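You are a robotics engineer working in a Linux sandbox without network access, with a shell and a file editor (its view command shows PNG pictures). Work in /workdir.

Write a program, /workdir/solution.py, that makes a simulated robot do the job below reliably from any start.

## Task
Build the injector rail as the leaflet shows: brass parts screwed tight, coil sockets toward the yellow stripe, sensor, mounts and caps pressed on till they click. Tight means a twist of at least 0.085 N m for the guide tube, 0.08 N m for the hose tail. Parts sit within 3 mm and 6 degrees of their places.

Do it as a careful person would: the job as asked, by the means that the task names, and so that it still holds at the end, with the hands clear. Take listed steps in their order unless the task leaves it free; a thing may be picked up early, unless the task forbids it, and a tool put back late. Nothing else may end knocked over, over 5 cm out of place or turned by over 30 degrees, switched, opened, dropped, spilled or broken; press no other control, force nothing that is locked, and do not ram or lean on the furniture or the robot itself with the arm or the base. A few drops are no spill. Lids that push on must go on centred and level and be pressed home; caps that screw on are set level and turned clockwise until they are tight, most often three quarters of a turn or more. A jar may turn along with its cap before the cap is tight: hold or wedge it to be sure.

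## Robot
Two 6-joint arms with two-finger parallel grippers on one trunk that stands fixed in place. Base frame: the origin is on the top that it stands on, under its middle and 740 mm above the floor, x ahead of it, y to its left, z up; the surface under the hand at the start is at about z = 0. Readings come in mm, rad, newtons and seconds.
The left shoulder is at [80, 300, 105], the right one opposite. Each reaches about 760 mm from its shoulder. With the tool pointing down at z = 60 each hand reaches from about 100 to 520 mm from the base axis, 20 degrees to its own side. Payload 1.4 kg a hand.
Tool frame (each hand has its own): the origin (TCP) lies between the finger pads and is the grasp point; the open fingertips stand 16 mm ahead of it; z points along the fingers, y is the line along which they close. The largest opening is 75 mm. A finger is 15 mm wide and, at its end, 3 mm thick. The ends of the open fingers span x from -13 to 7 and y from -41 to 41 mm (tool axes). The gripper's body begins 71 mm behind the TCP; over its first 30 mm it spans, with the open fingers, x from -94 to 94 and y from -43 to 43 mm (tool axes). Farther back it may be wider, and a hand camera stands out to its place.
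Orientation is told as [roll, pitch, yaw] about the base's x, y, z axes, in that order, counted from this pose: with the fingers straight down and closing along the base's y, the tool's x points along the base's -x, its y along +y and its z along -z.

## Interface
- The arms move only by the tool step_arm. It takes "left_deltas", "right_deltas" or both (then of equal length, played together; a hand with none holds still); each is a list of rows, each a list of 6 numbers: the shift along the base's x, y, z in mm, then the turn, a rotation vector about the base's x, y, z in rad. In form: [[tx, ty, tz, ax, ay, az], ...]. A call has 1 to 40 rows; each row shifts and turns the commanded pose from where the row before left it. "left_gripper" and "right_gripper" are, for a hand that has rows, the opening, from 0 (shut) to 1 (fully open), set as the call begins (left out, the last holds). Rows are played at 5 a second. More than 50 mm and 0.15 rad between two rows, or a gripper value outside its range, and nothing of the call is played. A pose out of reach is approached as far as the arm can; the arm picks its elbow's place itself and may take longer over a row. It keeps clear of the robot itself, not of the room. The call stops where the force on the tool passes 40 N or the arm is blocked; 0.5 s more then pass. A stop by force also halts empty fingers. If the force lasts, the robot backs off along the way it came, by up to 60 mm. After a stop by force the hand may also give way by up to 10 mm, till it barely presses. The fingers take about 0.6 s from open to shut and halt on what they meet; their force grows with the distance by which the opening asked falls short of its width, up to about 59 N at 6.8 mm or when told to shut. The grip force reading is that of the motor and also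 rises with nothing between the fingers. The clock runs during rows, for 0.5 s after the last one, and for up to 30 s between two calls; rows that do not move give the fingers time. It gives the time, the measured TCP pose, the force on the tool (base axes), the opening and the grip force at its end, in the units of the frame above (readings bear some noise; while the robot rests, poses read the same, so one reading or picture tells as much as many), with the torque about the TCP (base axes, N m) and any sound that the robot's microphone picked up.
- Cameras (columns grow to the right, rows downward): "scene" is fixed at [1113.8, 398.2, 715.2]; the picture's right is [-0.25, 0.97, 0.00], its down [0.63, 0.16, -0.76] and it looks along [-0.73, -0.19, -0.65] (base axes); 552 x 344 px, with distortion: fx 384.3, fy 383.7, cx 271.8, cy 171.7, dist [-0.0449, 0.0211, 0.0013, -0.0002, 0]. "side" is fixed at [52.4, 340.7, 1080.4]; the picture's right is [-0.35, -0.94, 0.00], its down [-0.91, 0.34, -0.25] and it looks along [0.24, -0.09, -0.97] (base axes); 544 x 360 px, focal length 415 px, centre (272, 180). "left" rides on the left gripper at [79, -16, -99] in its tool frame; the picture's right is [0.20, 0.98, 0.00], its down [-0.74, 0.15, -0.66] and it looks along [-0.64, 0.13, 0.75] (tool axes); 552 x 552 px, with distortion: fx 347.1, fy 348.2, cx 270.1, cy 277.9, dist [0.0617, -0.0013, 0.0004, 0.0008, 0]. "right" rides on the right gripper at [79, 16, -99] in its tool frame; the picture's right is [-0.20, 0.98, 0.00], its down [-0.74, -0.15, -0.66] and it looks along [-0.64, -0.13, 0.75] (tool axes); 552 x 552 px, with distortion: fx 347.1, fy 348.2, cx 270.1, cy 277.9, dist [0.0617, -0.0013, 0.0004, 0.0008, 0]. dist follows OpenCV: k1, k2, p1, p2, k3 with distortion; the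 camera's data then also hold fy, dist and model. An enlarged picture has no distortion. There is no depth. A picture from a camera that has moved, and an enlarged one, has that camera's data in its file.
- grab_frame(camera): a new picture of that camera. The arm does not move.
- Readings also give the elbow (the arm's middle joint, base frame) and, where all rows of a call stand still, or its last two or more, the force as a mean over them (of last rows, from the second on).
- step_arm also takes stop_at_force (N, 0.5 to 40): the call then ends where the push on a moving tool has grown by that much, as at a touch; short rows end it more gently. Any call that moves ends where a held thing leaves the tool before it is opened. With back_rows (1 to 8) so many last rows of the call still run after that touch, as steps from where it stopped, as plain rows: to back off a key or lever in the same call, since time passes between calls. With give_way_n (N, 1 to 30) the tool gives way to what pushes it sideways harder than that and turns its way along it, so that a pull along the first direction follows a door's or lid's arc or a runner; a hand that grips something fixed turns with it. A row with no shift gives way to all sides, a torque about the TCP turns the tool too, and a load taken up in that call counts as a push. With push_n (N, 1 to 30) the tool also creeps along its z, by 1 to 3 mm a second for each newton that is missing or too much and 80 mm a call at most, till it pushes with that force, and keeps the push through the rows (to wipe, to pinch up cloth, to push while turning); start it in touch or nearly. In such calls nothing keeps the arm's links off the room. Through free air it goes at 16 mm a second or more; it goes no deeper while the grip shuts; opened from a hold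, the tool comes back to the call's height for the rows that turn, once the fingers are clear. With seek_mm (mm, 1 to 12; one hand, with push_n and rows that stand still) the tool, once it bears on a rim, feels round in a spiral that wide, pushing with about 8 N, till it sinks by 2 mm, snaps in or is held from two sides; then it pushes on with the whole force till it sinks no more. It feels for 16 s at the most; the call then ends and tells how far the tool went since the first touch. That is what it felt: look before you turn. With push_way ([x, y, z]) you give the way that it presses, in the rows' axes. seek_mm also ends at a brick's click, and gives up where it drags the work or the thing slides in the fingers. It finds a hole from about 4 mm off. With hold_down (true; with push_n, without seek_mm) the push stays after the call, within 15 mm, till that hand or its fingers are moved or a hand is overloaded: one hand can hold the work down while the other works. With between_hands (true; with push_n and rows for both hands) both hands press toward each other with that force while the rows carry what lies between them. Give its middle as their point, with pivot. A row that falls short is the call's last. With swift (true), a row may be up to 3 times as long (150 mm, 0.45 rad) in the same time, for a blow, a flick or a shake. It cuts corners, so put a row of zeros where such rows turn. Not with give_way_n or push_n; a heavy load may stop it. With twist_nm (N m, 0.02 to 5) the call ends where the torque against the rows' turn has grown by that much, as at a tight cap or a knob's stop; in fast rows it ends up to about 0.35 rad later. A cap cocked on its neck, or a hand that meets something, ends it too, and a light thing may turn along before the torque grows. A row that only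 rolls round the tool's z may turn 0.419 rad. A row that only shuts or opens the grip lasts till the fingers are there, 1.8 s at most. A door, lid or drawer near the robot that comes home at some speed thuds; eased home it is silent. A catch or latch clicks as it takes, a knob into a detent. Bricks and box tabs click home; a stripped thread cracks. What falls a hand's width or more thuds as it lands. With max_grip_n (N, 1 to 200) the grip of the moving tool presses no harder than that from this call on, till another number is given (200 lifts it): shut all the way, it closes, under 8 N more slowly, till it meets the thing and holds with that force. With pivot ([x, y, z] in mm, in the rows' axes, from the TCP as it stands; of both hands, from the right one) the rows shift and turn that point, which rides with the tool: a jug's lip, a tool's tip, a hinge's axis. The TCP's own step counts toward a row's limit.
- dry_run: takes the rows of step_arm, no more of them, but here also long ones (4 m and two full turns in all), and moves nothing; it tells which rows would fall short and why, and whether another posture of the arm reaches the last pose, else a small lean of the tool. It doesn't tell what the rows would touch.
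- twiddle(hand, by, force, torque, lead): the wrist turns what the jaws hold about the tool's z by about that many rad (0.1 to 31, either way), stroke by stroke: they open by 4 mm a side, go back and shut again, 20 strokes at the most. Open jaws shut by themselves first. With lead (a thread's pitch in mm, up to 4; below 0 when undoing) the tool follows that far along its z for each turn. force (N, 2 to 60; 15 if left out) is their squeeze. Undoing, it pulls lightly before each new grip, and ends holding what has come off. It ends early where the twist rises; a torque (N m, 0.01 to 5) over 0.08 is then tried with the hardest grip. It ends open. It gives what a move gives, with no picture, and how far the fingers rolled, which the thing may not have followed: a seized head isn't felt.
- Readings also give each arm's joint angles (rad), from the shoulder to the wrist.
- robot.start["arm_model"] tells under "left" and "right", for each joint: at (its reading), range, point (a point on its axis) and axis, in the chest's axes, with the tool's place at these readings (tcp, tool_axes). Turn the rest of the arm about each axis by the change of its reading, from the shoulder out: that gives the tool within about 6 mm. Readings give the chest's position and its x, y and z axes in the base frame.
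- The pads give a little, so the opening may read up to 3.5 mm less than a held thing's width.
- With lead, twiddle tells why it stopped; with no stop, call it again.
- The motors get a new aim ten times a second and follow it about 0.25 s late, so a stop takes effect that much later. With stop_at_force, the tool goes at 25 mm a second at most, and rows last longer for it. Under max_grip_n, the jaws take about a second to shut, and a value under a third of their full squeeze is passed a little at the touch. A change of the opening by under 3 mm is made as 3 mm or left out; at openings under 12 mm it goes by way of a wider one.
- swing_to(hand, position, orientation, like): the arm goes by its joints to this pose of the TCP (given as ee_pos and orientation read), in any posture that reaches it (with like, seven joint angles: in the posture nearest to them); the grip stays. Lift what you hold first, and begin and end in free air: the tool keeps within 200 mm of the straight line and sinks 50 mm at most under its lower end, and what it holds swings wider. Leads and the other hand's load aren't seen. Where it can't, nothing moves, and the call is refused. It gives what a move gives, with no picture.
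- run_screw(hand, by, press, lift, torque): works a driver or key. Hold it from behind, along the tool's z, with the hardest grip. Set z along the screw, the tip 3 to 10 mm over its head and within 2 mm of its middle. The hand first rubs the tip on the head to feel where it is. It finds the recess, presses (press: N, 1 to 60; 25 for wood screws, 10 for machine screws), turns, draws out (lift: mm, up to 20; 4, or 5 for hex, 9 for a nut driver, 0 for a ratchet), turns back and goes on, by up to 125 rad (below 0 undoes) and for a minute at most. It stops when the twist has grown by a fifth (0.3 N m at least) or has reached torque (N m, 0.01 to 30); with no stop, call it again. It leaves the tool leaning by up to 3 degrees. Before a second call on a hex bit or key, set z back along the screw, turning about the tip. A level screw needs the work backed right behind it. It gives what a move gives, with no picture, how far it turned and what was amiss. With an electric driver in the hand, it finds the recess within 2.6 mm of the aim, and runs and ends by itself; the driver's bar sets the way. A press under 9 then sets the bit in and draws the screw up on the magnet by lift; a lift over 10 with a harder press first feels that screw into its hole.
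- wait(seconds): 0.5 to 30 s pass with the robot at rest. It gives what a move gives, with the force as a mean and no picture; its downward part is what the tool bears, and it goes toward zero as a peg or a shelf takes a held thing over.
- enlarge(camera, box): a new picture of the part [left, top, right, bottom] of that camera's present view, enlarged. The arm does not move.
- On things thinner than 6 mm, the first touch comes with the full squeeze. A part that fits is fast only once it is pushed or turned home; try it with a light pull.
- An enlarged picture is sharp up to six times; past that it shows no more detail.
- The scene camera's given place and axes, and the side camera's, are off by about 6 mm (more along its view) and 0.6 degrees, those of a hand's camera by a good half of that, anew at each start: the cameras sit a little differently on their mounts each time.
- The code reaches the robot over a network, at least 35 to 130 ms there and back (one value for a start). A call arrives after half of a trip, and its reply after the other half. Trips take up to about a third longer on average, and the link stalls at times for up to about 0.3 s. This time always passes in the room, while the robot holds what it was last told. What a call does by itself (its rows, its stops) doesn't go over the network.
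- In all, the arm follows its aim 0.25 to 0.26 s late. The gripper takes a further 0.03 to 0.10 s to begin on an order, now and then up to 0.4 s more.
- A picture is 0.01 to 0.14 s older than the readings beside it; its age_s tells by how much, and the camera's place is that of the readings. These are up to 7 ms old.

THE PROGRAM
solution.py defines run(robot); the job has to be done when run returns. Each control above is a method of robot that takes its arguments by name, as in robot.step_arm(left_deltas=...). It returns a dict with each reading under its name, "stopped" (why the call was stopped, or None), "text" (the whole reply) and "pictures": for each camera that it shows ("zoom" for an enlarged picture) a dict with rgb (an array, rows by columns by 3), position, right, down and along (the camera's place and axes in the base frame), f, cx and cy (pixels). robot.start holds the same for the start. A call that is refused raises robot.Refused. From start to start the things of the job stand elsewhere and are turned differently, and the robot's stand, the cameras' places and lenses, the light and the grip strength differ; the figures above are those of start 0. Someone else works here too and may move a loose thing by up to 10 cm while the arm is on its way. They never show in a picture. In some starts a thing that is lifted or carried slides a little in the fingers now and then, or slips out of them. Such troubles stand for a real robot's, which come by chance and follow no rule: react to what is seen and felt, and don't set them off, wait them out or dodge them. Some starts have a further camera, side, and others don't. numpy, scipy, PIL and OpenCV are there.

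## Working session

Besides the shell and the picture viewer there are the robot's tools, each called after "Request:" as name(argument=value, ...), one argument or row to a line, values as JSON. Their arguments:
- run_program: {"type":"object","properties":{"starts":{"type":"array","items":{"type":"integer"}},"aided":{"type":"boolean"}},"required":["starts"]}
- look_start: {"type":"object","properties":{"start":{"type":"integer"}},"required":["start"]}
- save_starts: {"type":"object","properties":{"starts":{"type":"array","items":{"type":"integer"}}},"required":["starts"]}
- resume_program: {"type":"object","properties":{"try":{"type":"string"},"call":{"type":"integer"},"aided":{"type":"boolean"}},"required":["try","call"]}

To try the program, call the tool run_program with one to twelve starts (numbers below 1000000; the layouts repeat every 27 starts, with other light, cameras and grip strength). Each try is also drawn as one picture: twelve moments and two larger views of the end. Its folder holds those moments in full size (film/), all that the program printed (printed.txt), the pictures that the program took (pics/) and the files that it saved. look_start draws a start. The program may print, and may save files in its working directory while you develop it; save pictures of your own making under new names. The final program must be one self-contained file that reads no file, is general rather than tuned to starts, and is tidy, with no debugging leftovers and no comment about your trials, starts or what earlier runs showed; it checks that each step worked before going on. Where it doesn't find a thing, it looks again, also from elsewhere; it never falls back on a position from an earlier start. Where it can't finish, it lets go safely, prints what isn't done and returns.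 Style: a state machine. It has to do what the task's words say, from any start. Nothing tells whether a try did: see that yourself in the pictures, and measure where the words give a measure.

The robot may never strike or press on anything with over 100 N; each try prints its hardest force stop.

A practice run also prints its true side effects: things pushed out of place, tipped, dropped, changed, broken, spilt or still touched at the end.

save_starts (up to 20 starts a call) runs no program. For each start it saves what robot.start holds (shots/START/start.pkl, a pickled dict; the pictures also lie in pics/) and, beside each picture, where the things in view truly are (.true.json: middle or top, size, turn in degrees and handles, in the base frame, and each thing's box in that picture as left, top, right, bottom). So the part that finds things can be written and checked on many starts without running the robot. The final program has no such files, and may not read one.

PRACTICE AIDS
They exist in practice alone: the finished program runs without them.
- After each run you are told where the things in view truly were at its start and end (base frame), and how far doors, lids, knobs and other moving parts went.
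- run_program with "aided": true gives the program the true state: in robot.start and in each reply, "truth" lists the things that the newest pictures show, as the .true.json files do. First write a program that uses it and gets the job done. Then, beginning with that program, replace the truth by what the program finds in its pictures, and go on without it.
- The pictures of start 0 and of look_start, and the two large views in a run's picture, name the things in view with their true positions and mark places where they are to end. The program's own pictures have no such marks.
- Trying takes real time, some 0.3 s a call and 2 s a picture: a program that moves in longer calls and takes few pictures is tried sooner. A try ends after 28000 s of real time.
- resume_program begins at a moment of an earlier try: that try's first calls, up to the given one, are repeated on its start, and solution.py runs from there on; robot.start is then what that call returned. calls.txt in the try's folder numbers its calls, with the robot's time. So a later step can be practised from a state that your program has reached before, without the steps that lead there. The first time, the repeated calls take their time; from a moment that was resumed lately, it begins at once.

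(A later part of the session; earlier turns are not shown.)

View /workdir/runs/040_start138/film/02_347s.png

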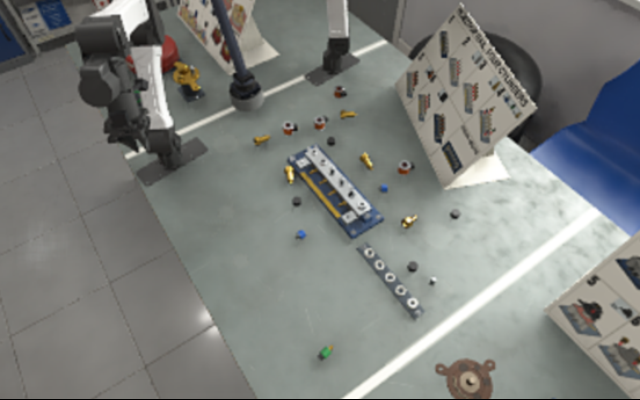

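```bash
cd /workdir && ls && wc -l src/*.py && cp -r src dev/src_ctx13 && ls runs/040_start138 | head -50 && cat dev/hooks.py | head -150
```

```text
dev
log.txt
pics
runs
shots
solution.py
src
start0
   183 src/a_geo.py
   100 src/b_models.py
    81 src/b_parts.py
   232 src/c_vision.py
   192 src/d_calib.py
   321 src/d_find.py
   181 src/e_room.py
   169 src/f_arm.py
   169 src/g_bench.py
   342 src/h_plan.py
   161 src/i_eyes.py
   566 src/j_job.py
  2697 total
calls.txt
d_0062_update17.pkl
d_0074_loose.pkl
d_0074_update1.pkl
d_0081_loose.pkl
d_0101_loose.pkl
d_0127_seated.pkl
d_0131_loose.pkl
d_0131_update1.pkl
d_0136_loose.pkl
d_0177_seated.pkl
d_0181_loose.pkl
d_0181_update1.pkl
d_0238_update15.pkl
d_0249_loose.pkl
d_0249_update1.pkl
d_0255_loose.pkl
d_0274_seated.pkl
d_0278_loose.pkl
d_0278_update1.pkl
d_0312_loose.pkl
d_0312_update1.pkl
d_0358_loose.pkl
d_0358_update1.pkl
d_0368_loose.pkl
d_0368_update1.pkl
d_0373_loose.pkl
d_0373_update1.pkl
d_0408_update1.pkl
d_0413_loose.pkl
d_0413_update1.pkl
d_0438_loose.pkl
d_0438_update1.pkl
d_0463_update1.pkl
d_0467_loose.pkl
d_0467_update1.pkl
d_0519_update1.pkl
d_0524_loose.pkl
d_0524_update1.pkl
d_0530_loose.pkl
d_0530_update1.pkl
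d_0536_loose.pkl
d_0536_update1.pkl
d_0541_loose.pkl
d_0541_update1.pkl
d_0545_loose.pkl
d_0545_update1.pkl
d_0555_loose.pkl
d_0555_update1.pkl
d_0559_loose.pkl


# ---- development hooks
import time as _time, traceback as _tb, pickle as _pk, os as _os
np.set_printoptions(precision=1,suppress=True,linewidth=200)
_LOG=open('log.txt','w');_T=[0.0];_J=[];_N=[0]
def _log(*a): print('%6.1f'%_T[0],*a,file=_LOG,flush=True)
_print=print
def print(*a,**k):
    if 'file' in k: return _print(*a,**k)
    if isinstance(a[-1],Exception) and not isinstance(a[-1],Trouble): _log('PRINT BUG',_tb.format_exc()[-900:])
    _log('PRINT',*a,'w%.1f'%_J[0].arm.width if _J else '')
def _shot(view,fit,text,size=276):
    im=np.clip(view.rgb,0,255).astype('u1');k=1
    P=[]
    if fit is not None and hasattr(fit,'outline'):
        U=view.pixels(apply(fit.pose,fit.outline.points));lo,hi=U.min(0),U.max(0);c=(lo+hi)/2;h=max(60,(hi-lo).max()*.75);h=min(h,276);c=np.clip(c,h,552-h)
        k=size/2/h;im=cv2.warpAffine(im,np.float32([[k,0,-(c[0]-h)*k],[0,k,-(c[1]-h)*k]]),(size,size),flags=cv2.INTER_LINEAR)
        for u,e,st in zip((U-c+h)*k,fit.miss,fit.strength): cv2.circle(im,tuple(np.int32(u+.5)),1,(0,255,0) if abs(e)<max(1,view.f/500) and st>.3 else (255,0,0) if st>.3 else (255,0,255),-1)
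    else: im=cv2.resize(im,(size,size),interpolation=cv2.INTER_AREA)
    t='%d %s'%(_T[0],text);cv2.putText(im,t,(3,13),0,.42,(0,0,0),3);cv2.putText(im,t,(3,13),0,.42,(255,255,0),1)
    _os.makedirs('shots',exist_ok=True);cv2.imwrite('shot_%03d_%d_%s.jpg'%(_N[0],_T[0],text.split()[0]),im[...,::-1]);_N[0]+=1
_FITS=[];_fi=Fit.__init__
def _fit(self,view,model,*a,**k):
    _fi(self,view,model,*a,**k);self.view=view;self.model=model;_FITS.append(self);del _FITS[:-40]
Fit.__init__=_fit
def _wrap(cls,name,after):
    f=getattr(cls,name)
    def g(self,*a,**k):
        _FITS.clear();r=f(self,*a,**k);after(self,r,*a,**k);return r
    setattr(cls,name,g)
def _best(): return max(_FITS,key=lambda f:f.support)
def _ang(T): return 'p%s ax%s'%(T[:3,3],T[:3,2]*57.3)
def _lp(self,r,arm,part,*a):
    if not _FITS: return _log('  loose',part.kind.name,part.stance,part.centre,'NOTHING THERE')
    f=min(_FITS,key=lambda f:abs(f.support-r.score)) if r else _best();_dump('loose',self.bench,[f.view],(KINDS.index(part.kind),part.stance,part.place))
    _shot(f.view,f,'loose %.2f'%f.support);_log('  loose',part.kind.name,part.stance,part.centre,'sup %.2f'%f.support,r and (r.stance+' d%s z%.1f dyaw %.0f'%((r.centre-part.centre),r.place[2,3],wrap(heading(r.place)-heading(part.place))/DEG)))
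_wrap(Eyes,'loose_part',_lp)
def _hp(self,r,arm,kind,held,view=None,*a,**k):
    f=_best();_shot(f.view,f,'held %.2f'%f.support);_log('  held',['%.2f'%x.support for x in _FITS],'w%.1f'%arm.width,'was',_ang(held),'now',None if r is None else _ang(r))
_wrap(Eyes,'held_part',_hp)
def _sp(self,r,arm,slot,*a,**k):
    f=max([f for f in _FITS if f.model is slot.kind.model],key=lambda f:f.support);_shot(f.view,f,'seated %.2f'%f.support)
    D=None if r is None else inv(slot.pose)@r
    _dump('seated',self.bench,list({id(x.view):x.view for x in _FITS}.values()),(self.bench.slots.index(slot),r))
    _log('  seated',slot.kind.name,'NONE' if r is None else _ang(D)+' yaw %.1f'%(heading(D)/DEG),'sup %.2f len %d'%(f.support,f.length),*_truth(arm.robot.job))
_wrap(Eyes,'seated_part',_sp)
def _lk(self,r,*a,**k):
    f=r[1] or (_FITS[0] if _FITS else None)
    _log('  look','no rail' if f is None else '%s sup %.2f len %d sur %.1f'%('REJ' if not r[1] else 'ok' if len(_FITS)==1 else 'WIDE' if f is _FITS[1] else 'WEAK',f.support,f.length,f.surprise))
_wrap(Eyes,'look',_lk)
_vi=View.__init__
def _view(self,picture,hand,q,width,table):
    _vi(self,picture,hand,q,width,table);self.raw=(picture,hand,q,width,table)
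View.__init__=_view
def _dump(tag,bench,views,extra=None):
    V=[({**v.raw[0],'rgb':cv2.imencode('.jpg',v.raw[0]['rgb'],[1,96,cv2.IMWRITE_JPEG_SAMPLING_FACTOR,cv2.IMWRITE_JPEG_SAMPLING_FACTOR_444])[1]},*v.raw[1:]) for v in views]
    _pk.dump(dict(views=V,x=bench.calibration.x,P=bench.calibration.P,stated=bench.calibration.stated,leaflet=bench.leaflet,slots=[(s.filled,s.seen) for s in bench.slots],parts=[(KINDS.index(p.kind),p.stance,p.place,p.score,p.seen_from) for p in bench.parts],extra=extra,truth=bench.arms[0].robot.last.get('truth')),open('d_%04d_%s.pkl'%(_T[0],tag),'wb'))
def _up(self,r,views):
    _dump('update%d'%len(views),self,views)
    if len(views)>1: _log('  parts',*['%s/%s(%d,%d)%d'%(p.kind.name[:3],p.stance[0],*p.centre[:2],p.score*100) for p in self.parts])
    else: _shot(views[0],None,'inspect')
_wrap(Bench,'update',_up)
def _nm(self,r):
    _log('  plan',self.kind.name,self.part.stance,self.part.centre,'score %.2f'%self.part.score,r and '%s%s cost %.1f tilt %.0f%s open %d -> %s'%(r.arm.hand,' daring'*self.daring,r.cost,r.tilt/DEG,'',r.opening,'slot' if r.into else (r.result.stance,r.result.centre)))
_wrap(Planner,'next_move',_nm)
def _am(self,r,move,held): _log('  amend',r and 'cost %.1f tilt %.0f -> %s'%(r.cost,r.tilt/DEG,'slot' if r.into else (r.result.stance,r.result.centre)))
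_wrap(Planner,'amend',_am)
def _nu(self,r): _log('  nudge',r and '%s tip%s ax%s way%s'%(r[0].hand,apply(r[1],(0,0,16))-self.part.place[:3,3],r[1][:3,2]*10,r[2]))
_wrap(Planner,'nudge',_nu)
def _bd(self,r,q,force): _log('  bear',force,'F',np.array(self.reading[self.hand+'_contact_force'])@rz(q[0]),'moved',(read_pose(self.reading,self.hand)-forward(q,self.hand))[:3,3]@rz(q[0]),'w%.1f'%self.width,r or '','CLICK'*self.snapped)
_wrap(Arm,'bear_down',_bd)
def _ri(self,*a,**k):
    if _J and _J[0].nudge and _J[0].held is None and self.width<2: _log('  before rise tip',apply(self.pose,(0,0,16)),'F',np.array(self.reading[self.hand+'_contact_force']),'tcp',np.array(self.reading[self.hand+'_ee_pos']))
    _rs(self,*a,**k)
_rs=Arm.rise;Arm.rise=_ri
_dp=displacement
def displacement(view,part):
    _FITS.clear();r=_dp(view,part)
    if not _FITS: return r
    _shot(view,_best(),'loose %.2f'%_best().support);_log('  displacement',r,'%.2f'%_best().support,view.q/DEG);return r
_gr=Arm.grip
def _grip(self,width):
    if width and _J and _J[0].slot and _J[0].slot.fastening=='screw' and _J[0].held is None: _log('  twist %.2f'%self.reading[self.hand+'_torque'][2])
    _gr(self,width)
Arm.grip=_grip
def _st(self,r,*a,**k): _log('  settle %.1f'%r)
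_wrap(Arm,'settle',_st)
def _stk(self,r,*a,**k): _log('  stroke %.2f of %.2f'%(r[0],a[1]),r[1],self.arm.pose[:3,3]-self.over(a[0],a[2])[:3,3])
_wrap(Job,'stroke',_stk)
_sl=Arm.slide
def _slide(self,T,*a,**k):
    _sl(self,T,*a,**k);d=self.pose[:3,3]-T[:3,3]
    if norm(d)>4: _log('  slide off',d)
Arm.slide=_slide
class _Robot:
    def __init__(self,robot): self._r=robot;self.last={};self.start=robot.start;self.Refused=robot.Refused;self.n=0;self.job=None
    def __getattr__(self,name):
        f=getattr(self._r,name)
        def g(**k):
            r=f(**k);self.n+=1;self.last=r if 'truth' in r else getattr(self,'last',{});_T[0]=r.get('t',_T[0]);j=self.job
            special={a:b for a,b in k.items() if a in('push_n','seek_mm','stop_at_force','twist_nm','by','torque','force','give_way_n')}
            if name!='dry_run' and (special or r.get('stopped') or 'heard' in r['text'] or 'out of reach' in r['text']):
                h=j.arm.hand;extra=[l for l in r['text'].split('\n') if not l.startswith(('t:','left_','right_','chest','left joints allow','right joints allow','truth'))]
                _log('  #%d'%self.n,name,special,'F',np.array(r[h+'_contact_force']),'M',np.array(r[h+'_torque'])*100,'w',r[h+'_gripper_width'],'tcp',np.array(r[h+'_ee_pos']),'|',' '.join(extra)[:200])
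            return r
        return g
def _truth(job,near=None,r=14):
    L=job.arm.robot.last.get('truth') or [];out=[]
    near=job.slot.pose[:3,3] if near is None else near
    for t in L:
        c=apply(job.calibration.stand(),t['centre'])
        if norm((c-near)[:2])<r: out.append('%s z%s yaw%s tilt%s'%(t['name'],t.get('foot_top_z'),t.get('yaw'),t.get('tilt')))
    return out
_run=run
def run(robot):
    robot=_Robot(robot);job=robot.job=Job(robot);_setup(job);_J.append(job)
    for name,f in list(vars(Job).items()):
        if name in _STATES:
            def g(self,f=f,name=name):
                _log(name.upper(),'#%d'%robot.n,self.slot and '%s %d'%(self.slot.kind.name,self.slot.pose[1,3]) if name in('find','check') else '')
                r=f(self)
                if name in('align','insert') and self.held is not None: _log('  foot',self.foot()-self.slot.pose[:3,3],'ax',(self.offset@self.arm.pose@self.held)[:2,2]*57.3)
                return r
            setattr(Job,name,g)
    try: job.run()
    except Exception: _log(_tb.format_exc());_print('CRASH',_tb.format_exc()[-300:])
    _print('t %d'%_T[0],''.join('.#'[s.done] for s in job.bench.slots),'effort %d'%sum(s.effort for s in job.bench.slots),'cpu %d'%_time.process_time())
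_STATES={'start','approach','find','plan','pick','set_down','align','insert','screw','let_go','check','put_back','back_off','comb','press','search','review','finish','turn_coil','draw_nearer','reach_behind','make_way'}
def _setup(job): pass
```

```bash
cd /workdir && cat src/e_room.py src/f_arm.py
```

```text
# ----------------------------------------------------------------- obstacles

def block(T, x, y, z, radius=0.0):
    """An obstacle: a box in the frame T, grown sideways by a radius."""
    low, high = np.array([x, y, z], float).T
    return inv(T @ pose(p=(low + high) / 2)), (high - low) / 2, radius


def pillar(x, y, radius, top, bottom=0.0):
    return block(np.eye(4), (x, x), (y, y), (bottom, top), radius)


def blocks_of(model, T):
    """Obstacles that stand for a model's solids."""
    blocks = []
    for corners, centre, half in zip(model.corners, model.centres, (np.ptp(c, axis=0) / 2 for c in model.corners)):
        if half[2] > 0.5:
            radius = half[:2].max() if len(corners) > 8 else 0.0
            half = half * [0, 0, 1] if radius else half
            blocks.append(block(T, *zip(centre - half, centre + half), radius))
    return blocks


def distances(blocks, points):
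    """Each point's distance from the nearest of some obstacles."""
    if not blocks:
        return np.full(len(points), np.inf)
    T, half, radius = (np.array(column) for column in zip(*blocks))
    d = np.abs(points @ T[:, :3, :3].transpose(0, 2, 1) + T[:, None, :3, 3]) - half[:, None]
    side = (np.hypot(np.maximum(d[..., 0], 0), np.maximum(d[..., 1], 0))
            + np.minimum(np.maximum(d[..., 0], d[..., 1]), 0) - radius[:, None])
    outside = np.hypot(np.maximum(side, 0), np.maximum(d[..., 2], 0))
    return (outside + np.minimum(np.maximum(side, d[..., 2]), 0)).min(0)


def finger_balls():
    sections = [(16, -4.8, 2.5, 2), (9, -11, 3.4, 3), (2, -17.5, 4.3, 3), (-5, -24, 5.1, 4), (-12, -30, 6, 4),
                (-22, -39, 10, 4), (-32, -48, 14, 4), (-43, -66, 18, 5), (-49, -88, 21, 6), (-64, -93, 22, 6)]
    return np.array([(x, y, z, 0) for z, back, thick, n in sections
                     for x in np.linspace(back, 4.8, n) for y in (0, thick)])


FINGER_BALLS = finger_balls()
PALM_BALLS = np.array([(x, y, -68, 12) for x in np.linspace(-82, -6, 4) for y in np.linspace(-37, 37, 4)]
                      + [(-44, 0, z, 32) for z in (-100, -135, -166)] + [(-80, 0, -92, 18)]
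                      + [(-10, 0, -112, 12)])
CAMERA_BALLS = np.array([(80, -16, -102, 17), (84, -17, -116, 21),
                         (10, -7, -113, 11), (30, -10, -113, 11), (50, -13, -113, 11)])


def tool_balls(hand, width):
    """Balls (x, y, z, radius) that stand for the hand, in the tool frame."""
    finger = FINGER_BALLS + [0, width / 2, 0, 0]
    return np.concatenate([finger, finger * [1, -1, 1, 1], PALM_BALLS, CAMERA_BALLS * [1, SIDE[hand], 1, 1]])


def link_balls(q, hand):
    """Balls that stand for the arm between the shoulder and the hand."""
    shoulder, elbow, pitch, yaw = (np.array(p) for p in skeleton(q, hand)[0])
    motor = yaw - 55 * rz(q[0]) @ ry(q[1] + q[2] + q[3])[:, 0]
    centres = [*np.linspace(shoulder, elbow, 6)[1:], *np.linspace(elbow, pitch, 6)[1:], motor]
    return np.column_stack([centres, [40] * 5 + [45] * 4 + [40, 36]])


def load_balls(kind, held):
    """Balls that stand for a part at a pose in the tool frame."""
    model = kind.model
    radii = [max(np.ptp(corners, axis=0)) / 2 for corners in model.corners]
    return np.column_stack([apply(held, model.centres), radii])


GUARD_BALLS = np.array([(-3, 15, -12, 19), (-8, -14, 0, 20), (-35, -2, -66, 48), (-54, -2, -136, 48), (81, -17, -118, 32),
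                        (-6, 32, -68, 21), (-6, -26, -63, 25), (-78, 38, -61, 13), (-78, -34, -66, 20)], float)
MAST = [(0, 0, 30, 1200), (0, 0, 55, 45)]
MAST_BLOCKS = [pillar(*upright) for upright in MAST]


def guard_room(q, hand):
    """How far the arm is from where the robot stops it to spare its foot, its upper link or the mast."""
    joints, T = skeleton(q, hand)
    points, foot = apply(T, GUARD_BALLS[:, :3] * [1, SIDE[hand], 1]), arm_base(hand) + [6, 0, -61]
    rooms = [(joints[3] - arm_base(hand)) @ rz(q[0])[:, 0] - 60]
    if q[2] > 1.6:
        for a, b, radius in ((*np.array(joints[:2]), 42), (foot - [0, 74, 0], foot + [0, 74, 0], 31)):
            along = np.clip((points - a) @ (b - a) / norm(b - a) ** 2, 0, 1)
            rooms.append((np.linalg.norm(points - a - np.outer(along, b - a), axis=1) - GUARD_BALLS[:, 3]).min() - radius)
    if q[0] * SIDE[hand] < -0.8:
        links = link_balls(q, hand)
        rooms.append((distances(MAST_BLOCKS, points) - GUARD_BALLS[:, 3]).min() - 2)
        rooms.append((distances(MAST_BLOCKS, links[:, :3]) - links[:, 3]).min() - 24)
    return min(rooms)


class Space:
    """What one arm, with a given opening and load, has to keep clear of."""

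    def __init__(self, arm, blocks, width, load=()):
        self.hand, self.base, self.to_read, self.blocks = arm.hand, arm.base, arm.to_read, blocks
        self.balls = np.concatenate([tool_balls(arm.hand, width), np.reshape(load, (-1, 4))])
        self.centres = np.array([inv(T)[:3, 3] for T, _, _ in blocks])
        self.radii = np.array([norm(half) + radius for _, half, radius in blocks])

    def near(self, point, reach):
        close = np.linalg.norm(self.centres - point, axis=1) < self.radii + reach
        return [self.blocks[i] for i in np.flatnonzero(close)]

    def room(self, q, floor=None):
        """The least clearance in this posture, up to 40 mm. Where the table's height is given, the tips may touch it."""
        T, links = self.base @ forward(q, self.hand), link_balls(q, self.hand)
        links[:, :3] = apply(self.base, links[:, :3])
        points, radii = apply(T, self.balls[:, :3]), self.balls[:, 3]
        above = points[:, 2] - radii
        if floor is not None:
            above = above[self.balls[:, 2] < -20] - floor
        own = guard_room(self.to_read(q), self.hand) - 2
        hand = distances(self.near(apply(T, (-15, 0, -70)), 175), points) - radii
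        arm = distances(self.near(links[7, :3], 260), links[3:, :3]) - links[3:, 3]
        return min(40.0, above.min(), hand.min(), arm.min(), own)

    def is_clear(self, route, margin, ends):
        """Whether a route keeps the margin; near the ends, given as (place, room), it needs no more than they have."""
        for a, b in zip(route, route[1:]):
            n = math.ceil(np.abs((b - a) * [500, 500, 450, 260, 190, 110]).sum() / 14) + 1
            for share in sorted(np.linspace(0, 1, n + 1), key=lambda s: abs(s - 0.5)):
                q = a + (b - a) * share
                tcp = forward(q, self.hand)[:3, 3]
                if self.room(q) < min(margin, *(room + 0.25 * norm(tcp - place) for place, room in ends)):
                    return False
        return True

    def raised(self, q, height):
        """A posture like q with the hand that much higher, tilted outward where the wrist needs it."""
        T = forward(q, self.hand)
        for tilt in np.arange(0, 50, 7) * DEG:
            for back in (0, 0.6):
                R = rz(q[0]) @ ry(-tilt) @ rz(-q[0]) @ T[:3, :3]
                up = inverse(pose(R, T[:3, 3] + rz(q[0]) @ [-back * height, 0, height]), self.hand)
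                if joint_room(up) > 0.04:
                    return up
        return q

    def arches(self, start, goal):
        """Routes from start to goal that go higher and higher."""
        yield [start, goal]
        low = [forward(q, self.hand)[2, 3] for q in (start, goal)]
        for level in (65, 90, 115, 140, 170, 210):
            a, b = (self.raised(q, max(0.0, level - z)) for q, z in zip((start, goal), low))
            yield [start, a, b, goal]
            yield [start, a, self.raised((a + b) / 2, 45), b, goal]
        a, b = (self.raised(q, max(0.0, 130 - z)) for q, z in zip((start, goal), low))
        for high in ((-0.3, 1.65, 1.45), (-0.6, 1.8, 1.45)):
            folded = [np.array([q[0], *high, 0, q[5]]) for q in (start, goal)]
            yield [start, a, *folded, b, goal]
            yield [start, *folded, goal]

    def detour(self, start, goal, margin, ends):
        """A route through random postures, grown from both ends."""
        trees, random = ([[start]], [[goal]]), np.random.default_rng(0)
        for _ in range(400):
            tree = trees[random.integers(2)]
            q = np.clip(tree[random.integers(len(tree))][-1] + random.normal(0, 0.4, 6) * random.random(),
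                        JOINT_LOW + 0.1, JOINT_HIGH - 0.1)
            if joint_room(q) > 0.05 and self.room(q) > margin:
                nearest = [min(tree, key=lambda branch: norm(branch[-1] - q)) for tree in trees]
                joined = [self.is_clear([branch[-1], q], margin, ends) for branch in nearest]
                if all(joined):
                    return nearest[0] + [q] + nearest[1][::-1]
                if any(joined):
                    trees[joined.index(True)].append(nearest[joined.index(True)] + [q])
        return None

    def route(self, start, goal):
        """Postures that lead from start to goal, as low as the things between them allow; or None."""
        ends = [(forward(q, self.hand)[:3, 3], self.room(q) - 1.5) for q in (start, goal)]
        for margin in (16, 8):
            for route in self.arches(start, goal):
                if self.is_clear(route, margin, ends):
                    return route
        return self.detour(start, goal, 8, ends) or self.detour(start, goal, 3, ends)


# ---------------------------------------------------------------------- arms

FULL_WIDTH = 75.0
GIVE = 1.3  # mm by which the arm yields to a newton
STIFFNESS = np.array([80, 80, 80, 15, 15, 15.0])  # N m for a radian, of each joint
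STRAIGHT_ELBOW = 0.75  # below this angle the readings may stray by more than the calibration can follow
HELD_UP = 9.5  # mm above its aim, from which on the hand must be resting on something; more when far out


class Trouble(Exception):
    """A step did not work out."""


class Arm:
    """Moves one arm. Poses and postures are true ones, as far as the calibration knows them."""

    def __init__(self, robot, hand, calibration):
        self.robot, self.hand, self.calibration = robot, hand, calibration
        self.reading = robot.start
        self.command = read_pose(self.reading, hand)
        self.table = None
        self.awake = self.calibrated = self.parked = self.snapped = False

    @property
    def read_q(self):
        q = inverse(read_pose(self.reading, self.hand), self.hand)
        if joint_room(q) > -0.1:
            return q
        j, s = self.reading[self.hand + "_joint angles"], SIDE[self.hand]
        return np.array([-s * j[0], j[1], j[3], j[4], s * (j[5] - math.pi / 2), s * j[6]])

    @property
    def q(self):
        return self.read_q + self.calibration.joint_error(self.hand, self.read_q)

    @property
    def base(self):
        return self.calibration.base(self.hand)

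    @property
    def shoulder(self):
        return apply(self.base, arm_base(self.hand))

    @property
    def pose(self):
        return self.base @ forward(self.q, self.hand)

    @property
    def width(self):
        return self.reading[self.hand + "_gripper_width"]

    def to_read(self, q):
        return q - self.calibration.joint_error(self.hand, q)

    def room_at(self, q):
        return -1.0 if q is None else min(joint_room(self.to_read(q)), joint_room(q) + 0.03)

    def solve(self, T, margin=0.05):
        q = inverse(inv(self.base) @ T, self.hand)
        return q if self.room_at(q) > margin else None

    def aim(self, q):
        return forward(np.clip(self.to_read(q), JOINT_LOW + 0.012, JOINT_HIGH - 0.012), self.hand)

    def note(self, reading, trust):
        """Takes in a reply. The command is drawn toward the measured pose by some share, or more when far off."""
        self.reading = reading
        self.snapped |= "snap" in reading["text"] or "click" in reading["text"]
        d = gap(self.command, read_pose(reading, self.hand))
        if reading.get("stopped") or "out of reach" in reading["text"]:
            trust = 1.0
        elif trust:
            trust = max(trust, 1 - 3.5 / (norm(d[:3]) + 1e-9))
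        self.command = self.command @ small(trust * d)

    def rows(self, aims):
        return [[float(x) for x in (*(B - A)[:3, 3], *turn_vector(B[:3, :3] @ A[:3, :3].T))]
                for A, B in zip([self.command, *aims], aims)]

    def play(self, aims, width=None, trust=0.25, **options):
        """Plays poses, given as the readings would have them. Gives the reason for a stop, if there was one."""
        if width is not None:
            options[self.hand + "_gripper"] = float(np.clip(width / FULL_WIDTH, 0, 1))
        while aims:
            aims = [T for A, B in zip([self.command, *aims], aims) for T in between(A, B, 45, 0.145)]
            reading = self.robot.step_arm(**{self.hand + "_deltas": self.rows(aims[:40])}, **options)
            self.command, aims = aims[:40][-1], aims[40:]
            self.note(reading, trust)
            if reading.get("stopped") or aims and "would meet" in reading["text"]:
                return reading.get("stopped") or "it would meet the robot"
        return None

    def is_allowed(self, q):
        """Asks the robot whether it would let the arm into a posture."""
        aims = [self.aim(step) for step in np.linspace(self.q, q, 7)[1:]]
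        return "no clear posture" not in self.robot.dry_run(**{self.hand + "_deltas": self.rows(aims)})["text"]

    def follow(self, route, width=None):
        """Goes through some postures, gently at the start and at the end."""
        route = [self.q, *route[1:]]
        dense = [a + (b - a) * s for a, b in zip(route, route[1:]) for s in np.linspace(0, 1, 30)]
        aims = [self.aim(q) for q in dense]
        steps = [gap(A, B) for A, B in zip(aims, aims[1:])]
        rows = np.cumsum([0] + [max(norm(d[:3]) / 36, norm(d[3:]) / 0.115) + 1e-6 for d in steps])
        n = math.ceil(rows[-1]) + 1
        pace = np.cumsum([min(1.0, (i + 1) / 2, (n - i) / 2) for i in range(n)])
        at = pace / pace[-1] * rows[-1]
        postures = np.column_stack([np.interp(at, rows, column) for column in np.transpose(dense)])
        aims = [self.aim(q) for q in postures]
        stopped = self.play(aims + aims[-1:], width)
        if stopped:
            raise Trouble("the arm was stopped: " + stopped)

    def aim_at(self, T):
        q = inverse(inv(self.base) @ T, self.hand)
        if q is None:
            raise Trouble("a pose is out of reach")
        return self.aim(q)

    def slide(self, T, step=12.0, width=None):
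        """Goes straight to a pose."""
        stopped = self.play(between(self.command, self.aim_at(T), step, 0.008 * step), width)
        if stopped:
            raise Trouble("the arm was stopped: " + stopped)
        if self.pose[2, 3] > T[2, 3] + HELD_UP * max(1.0, norm(T[:3, 3] - self.shoulder) / 500):
            raise Trouble("something is in the way under the hand")

    def settle(self, T, tolerance, point=(0, 0, 12), tries=6):
        """Corrects until a point of the tool is that near to its place; along the tool twice that will do."""
        for attempt in range(tries + 1):
            miss = (apply(self.pose, point) - apply(T, point)) @ T[:3, :3]
            if norm(miss * [1, 1, 0.5]) < tolerance * (1 + 0.08 * attempt) or attempt == tries:
                return norm(miss)
            self.command = self.command @ small(0.3 * gap(self.command, read_pose(self.reading, self.hand)))
            self.slide(T, 6)

    def push(self, force, aims=None, rows=5, **options):
        """Pushes straight down. The command then lies beyond the tool by as much as the arm yields."""
        way = (self.aim_at(shift(z=-5) @ self.pose) - self.aim_at(self.pose))[:3, 3]
        way /= norm(way)
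        stopped = self.play(aims or [self.command] * rows, trust=1.0, push_n=force, push_way=way.tolist(), **options)
        borne = np.clip(-way @ self.reading[self.hand + "_contact_force"], 0, 40)
        self.command = shift(*way * GIVE * borne * (not stopped)) @ self.command
        return stopped

    def bear_down(self, q, force):
        """Aims each joint as far past the read posture q as it yields when the tool presses straight down."""
        levers = np.array([(forward(q + step, self.hand) - forward(q, self.hand))[2, 3] for step in np.eye(6) * 1e-3])
        aim = forward(q - force * levers / STIFFNESS, self.hand)
        return self.play([*between(self.command, aim, 8, 0.05), aim], trust=0.0)

    def grip(self, width):
        self.play([self.command], width, 0.0)

    def rise(self, height, width=None):
        """Goes straight up, by less where the arm's reach ends."""
        for share in (1.0, 0.6, 0.3):
            T = shift(z=height * share) @ self.pose
            if self.solve(T, 0) is not None:
                self.slide(T, 10, width)
                self.settle(T, 4.0, tries=2)
                break

    def picture(self, box=None):
        if box is None:
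            return self.robot.grab_frame(camera=self.hand)["pictures"][self.hand]
        return self.robot.enlarge(camera=self.hand, box=box)["pictures"]["zoom"]
```

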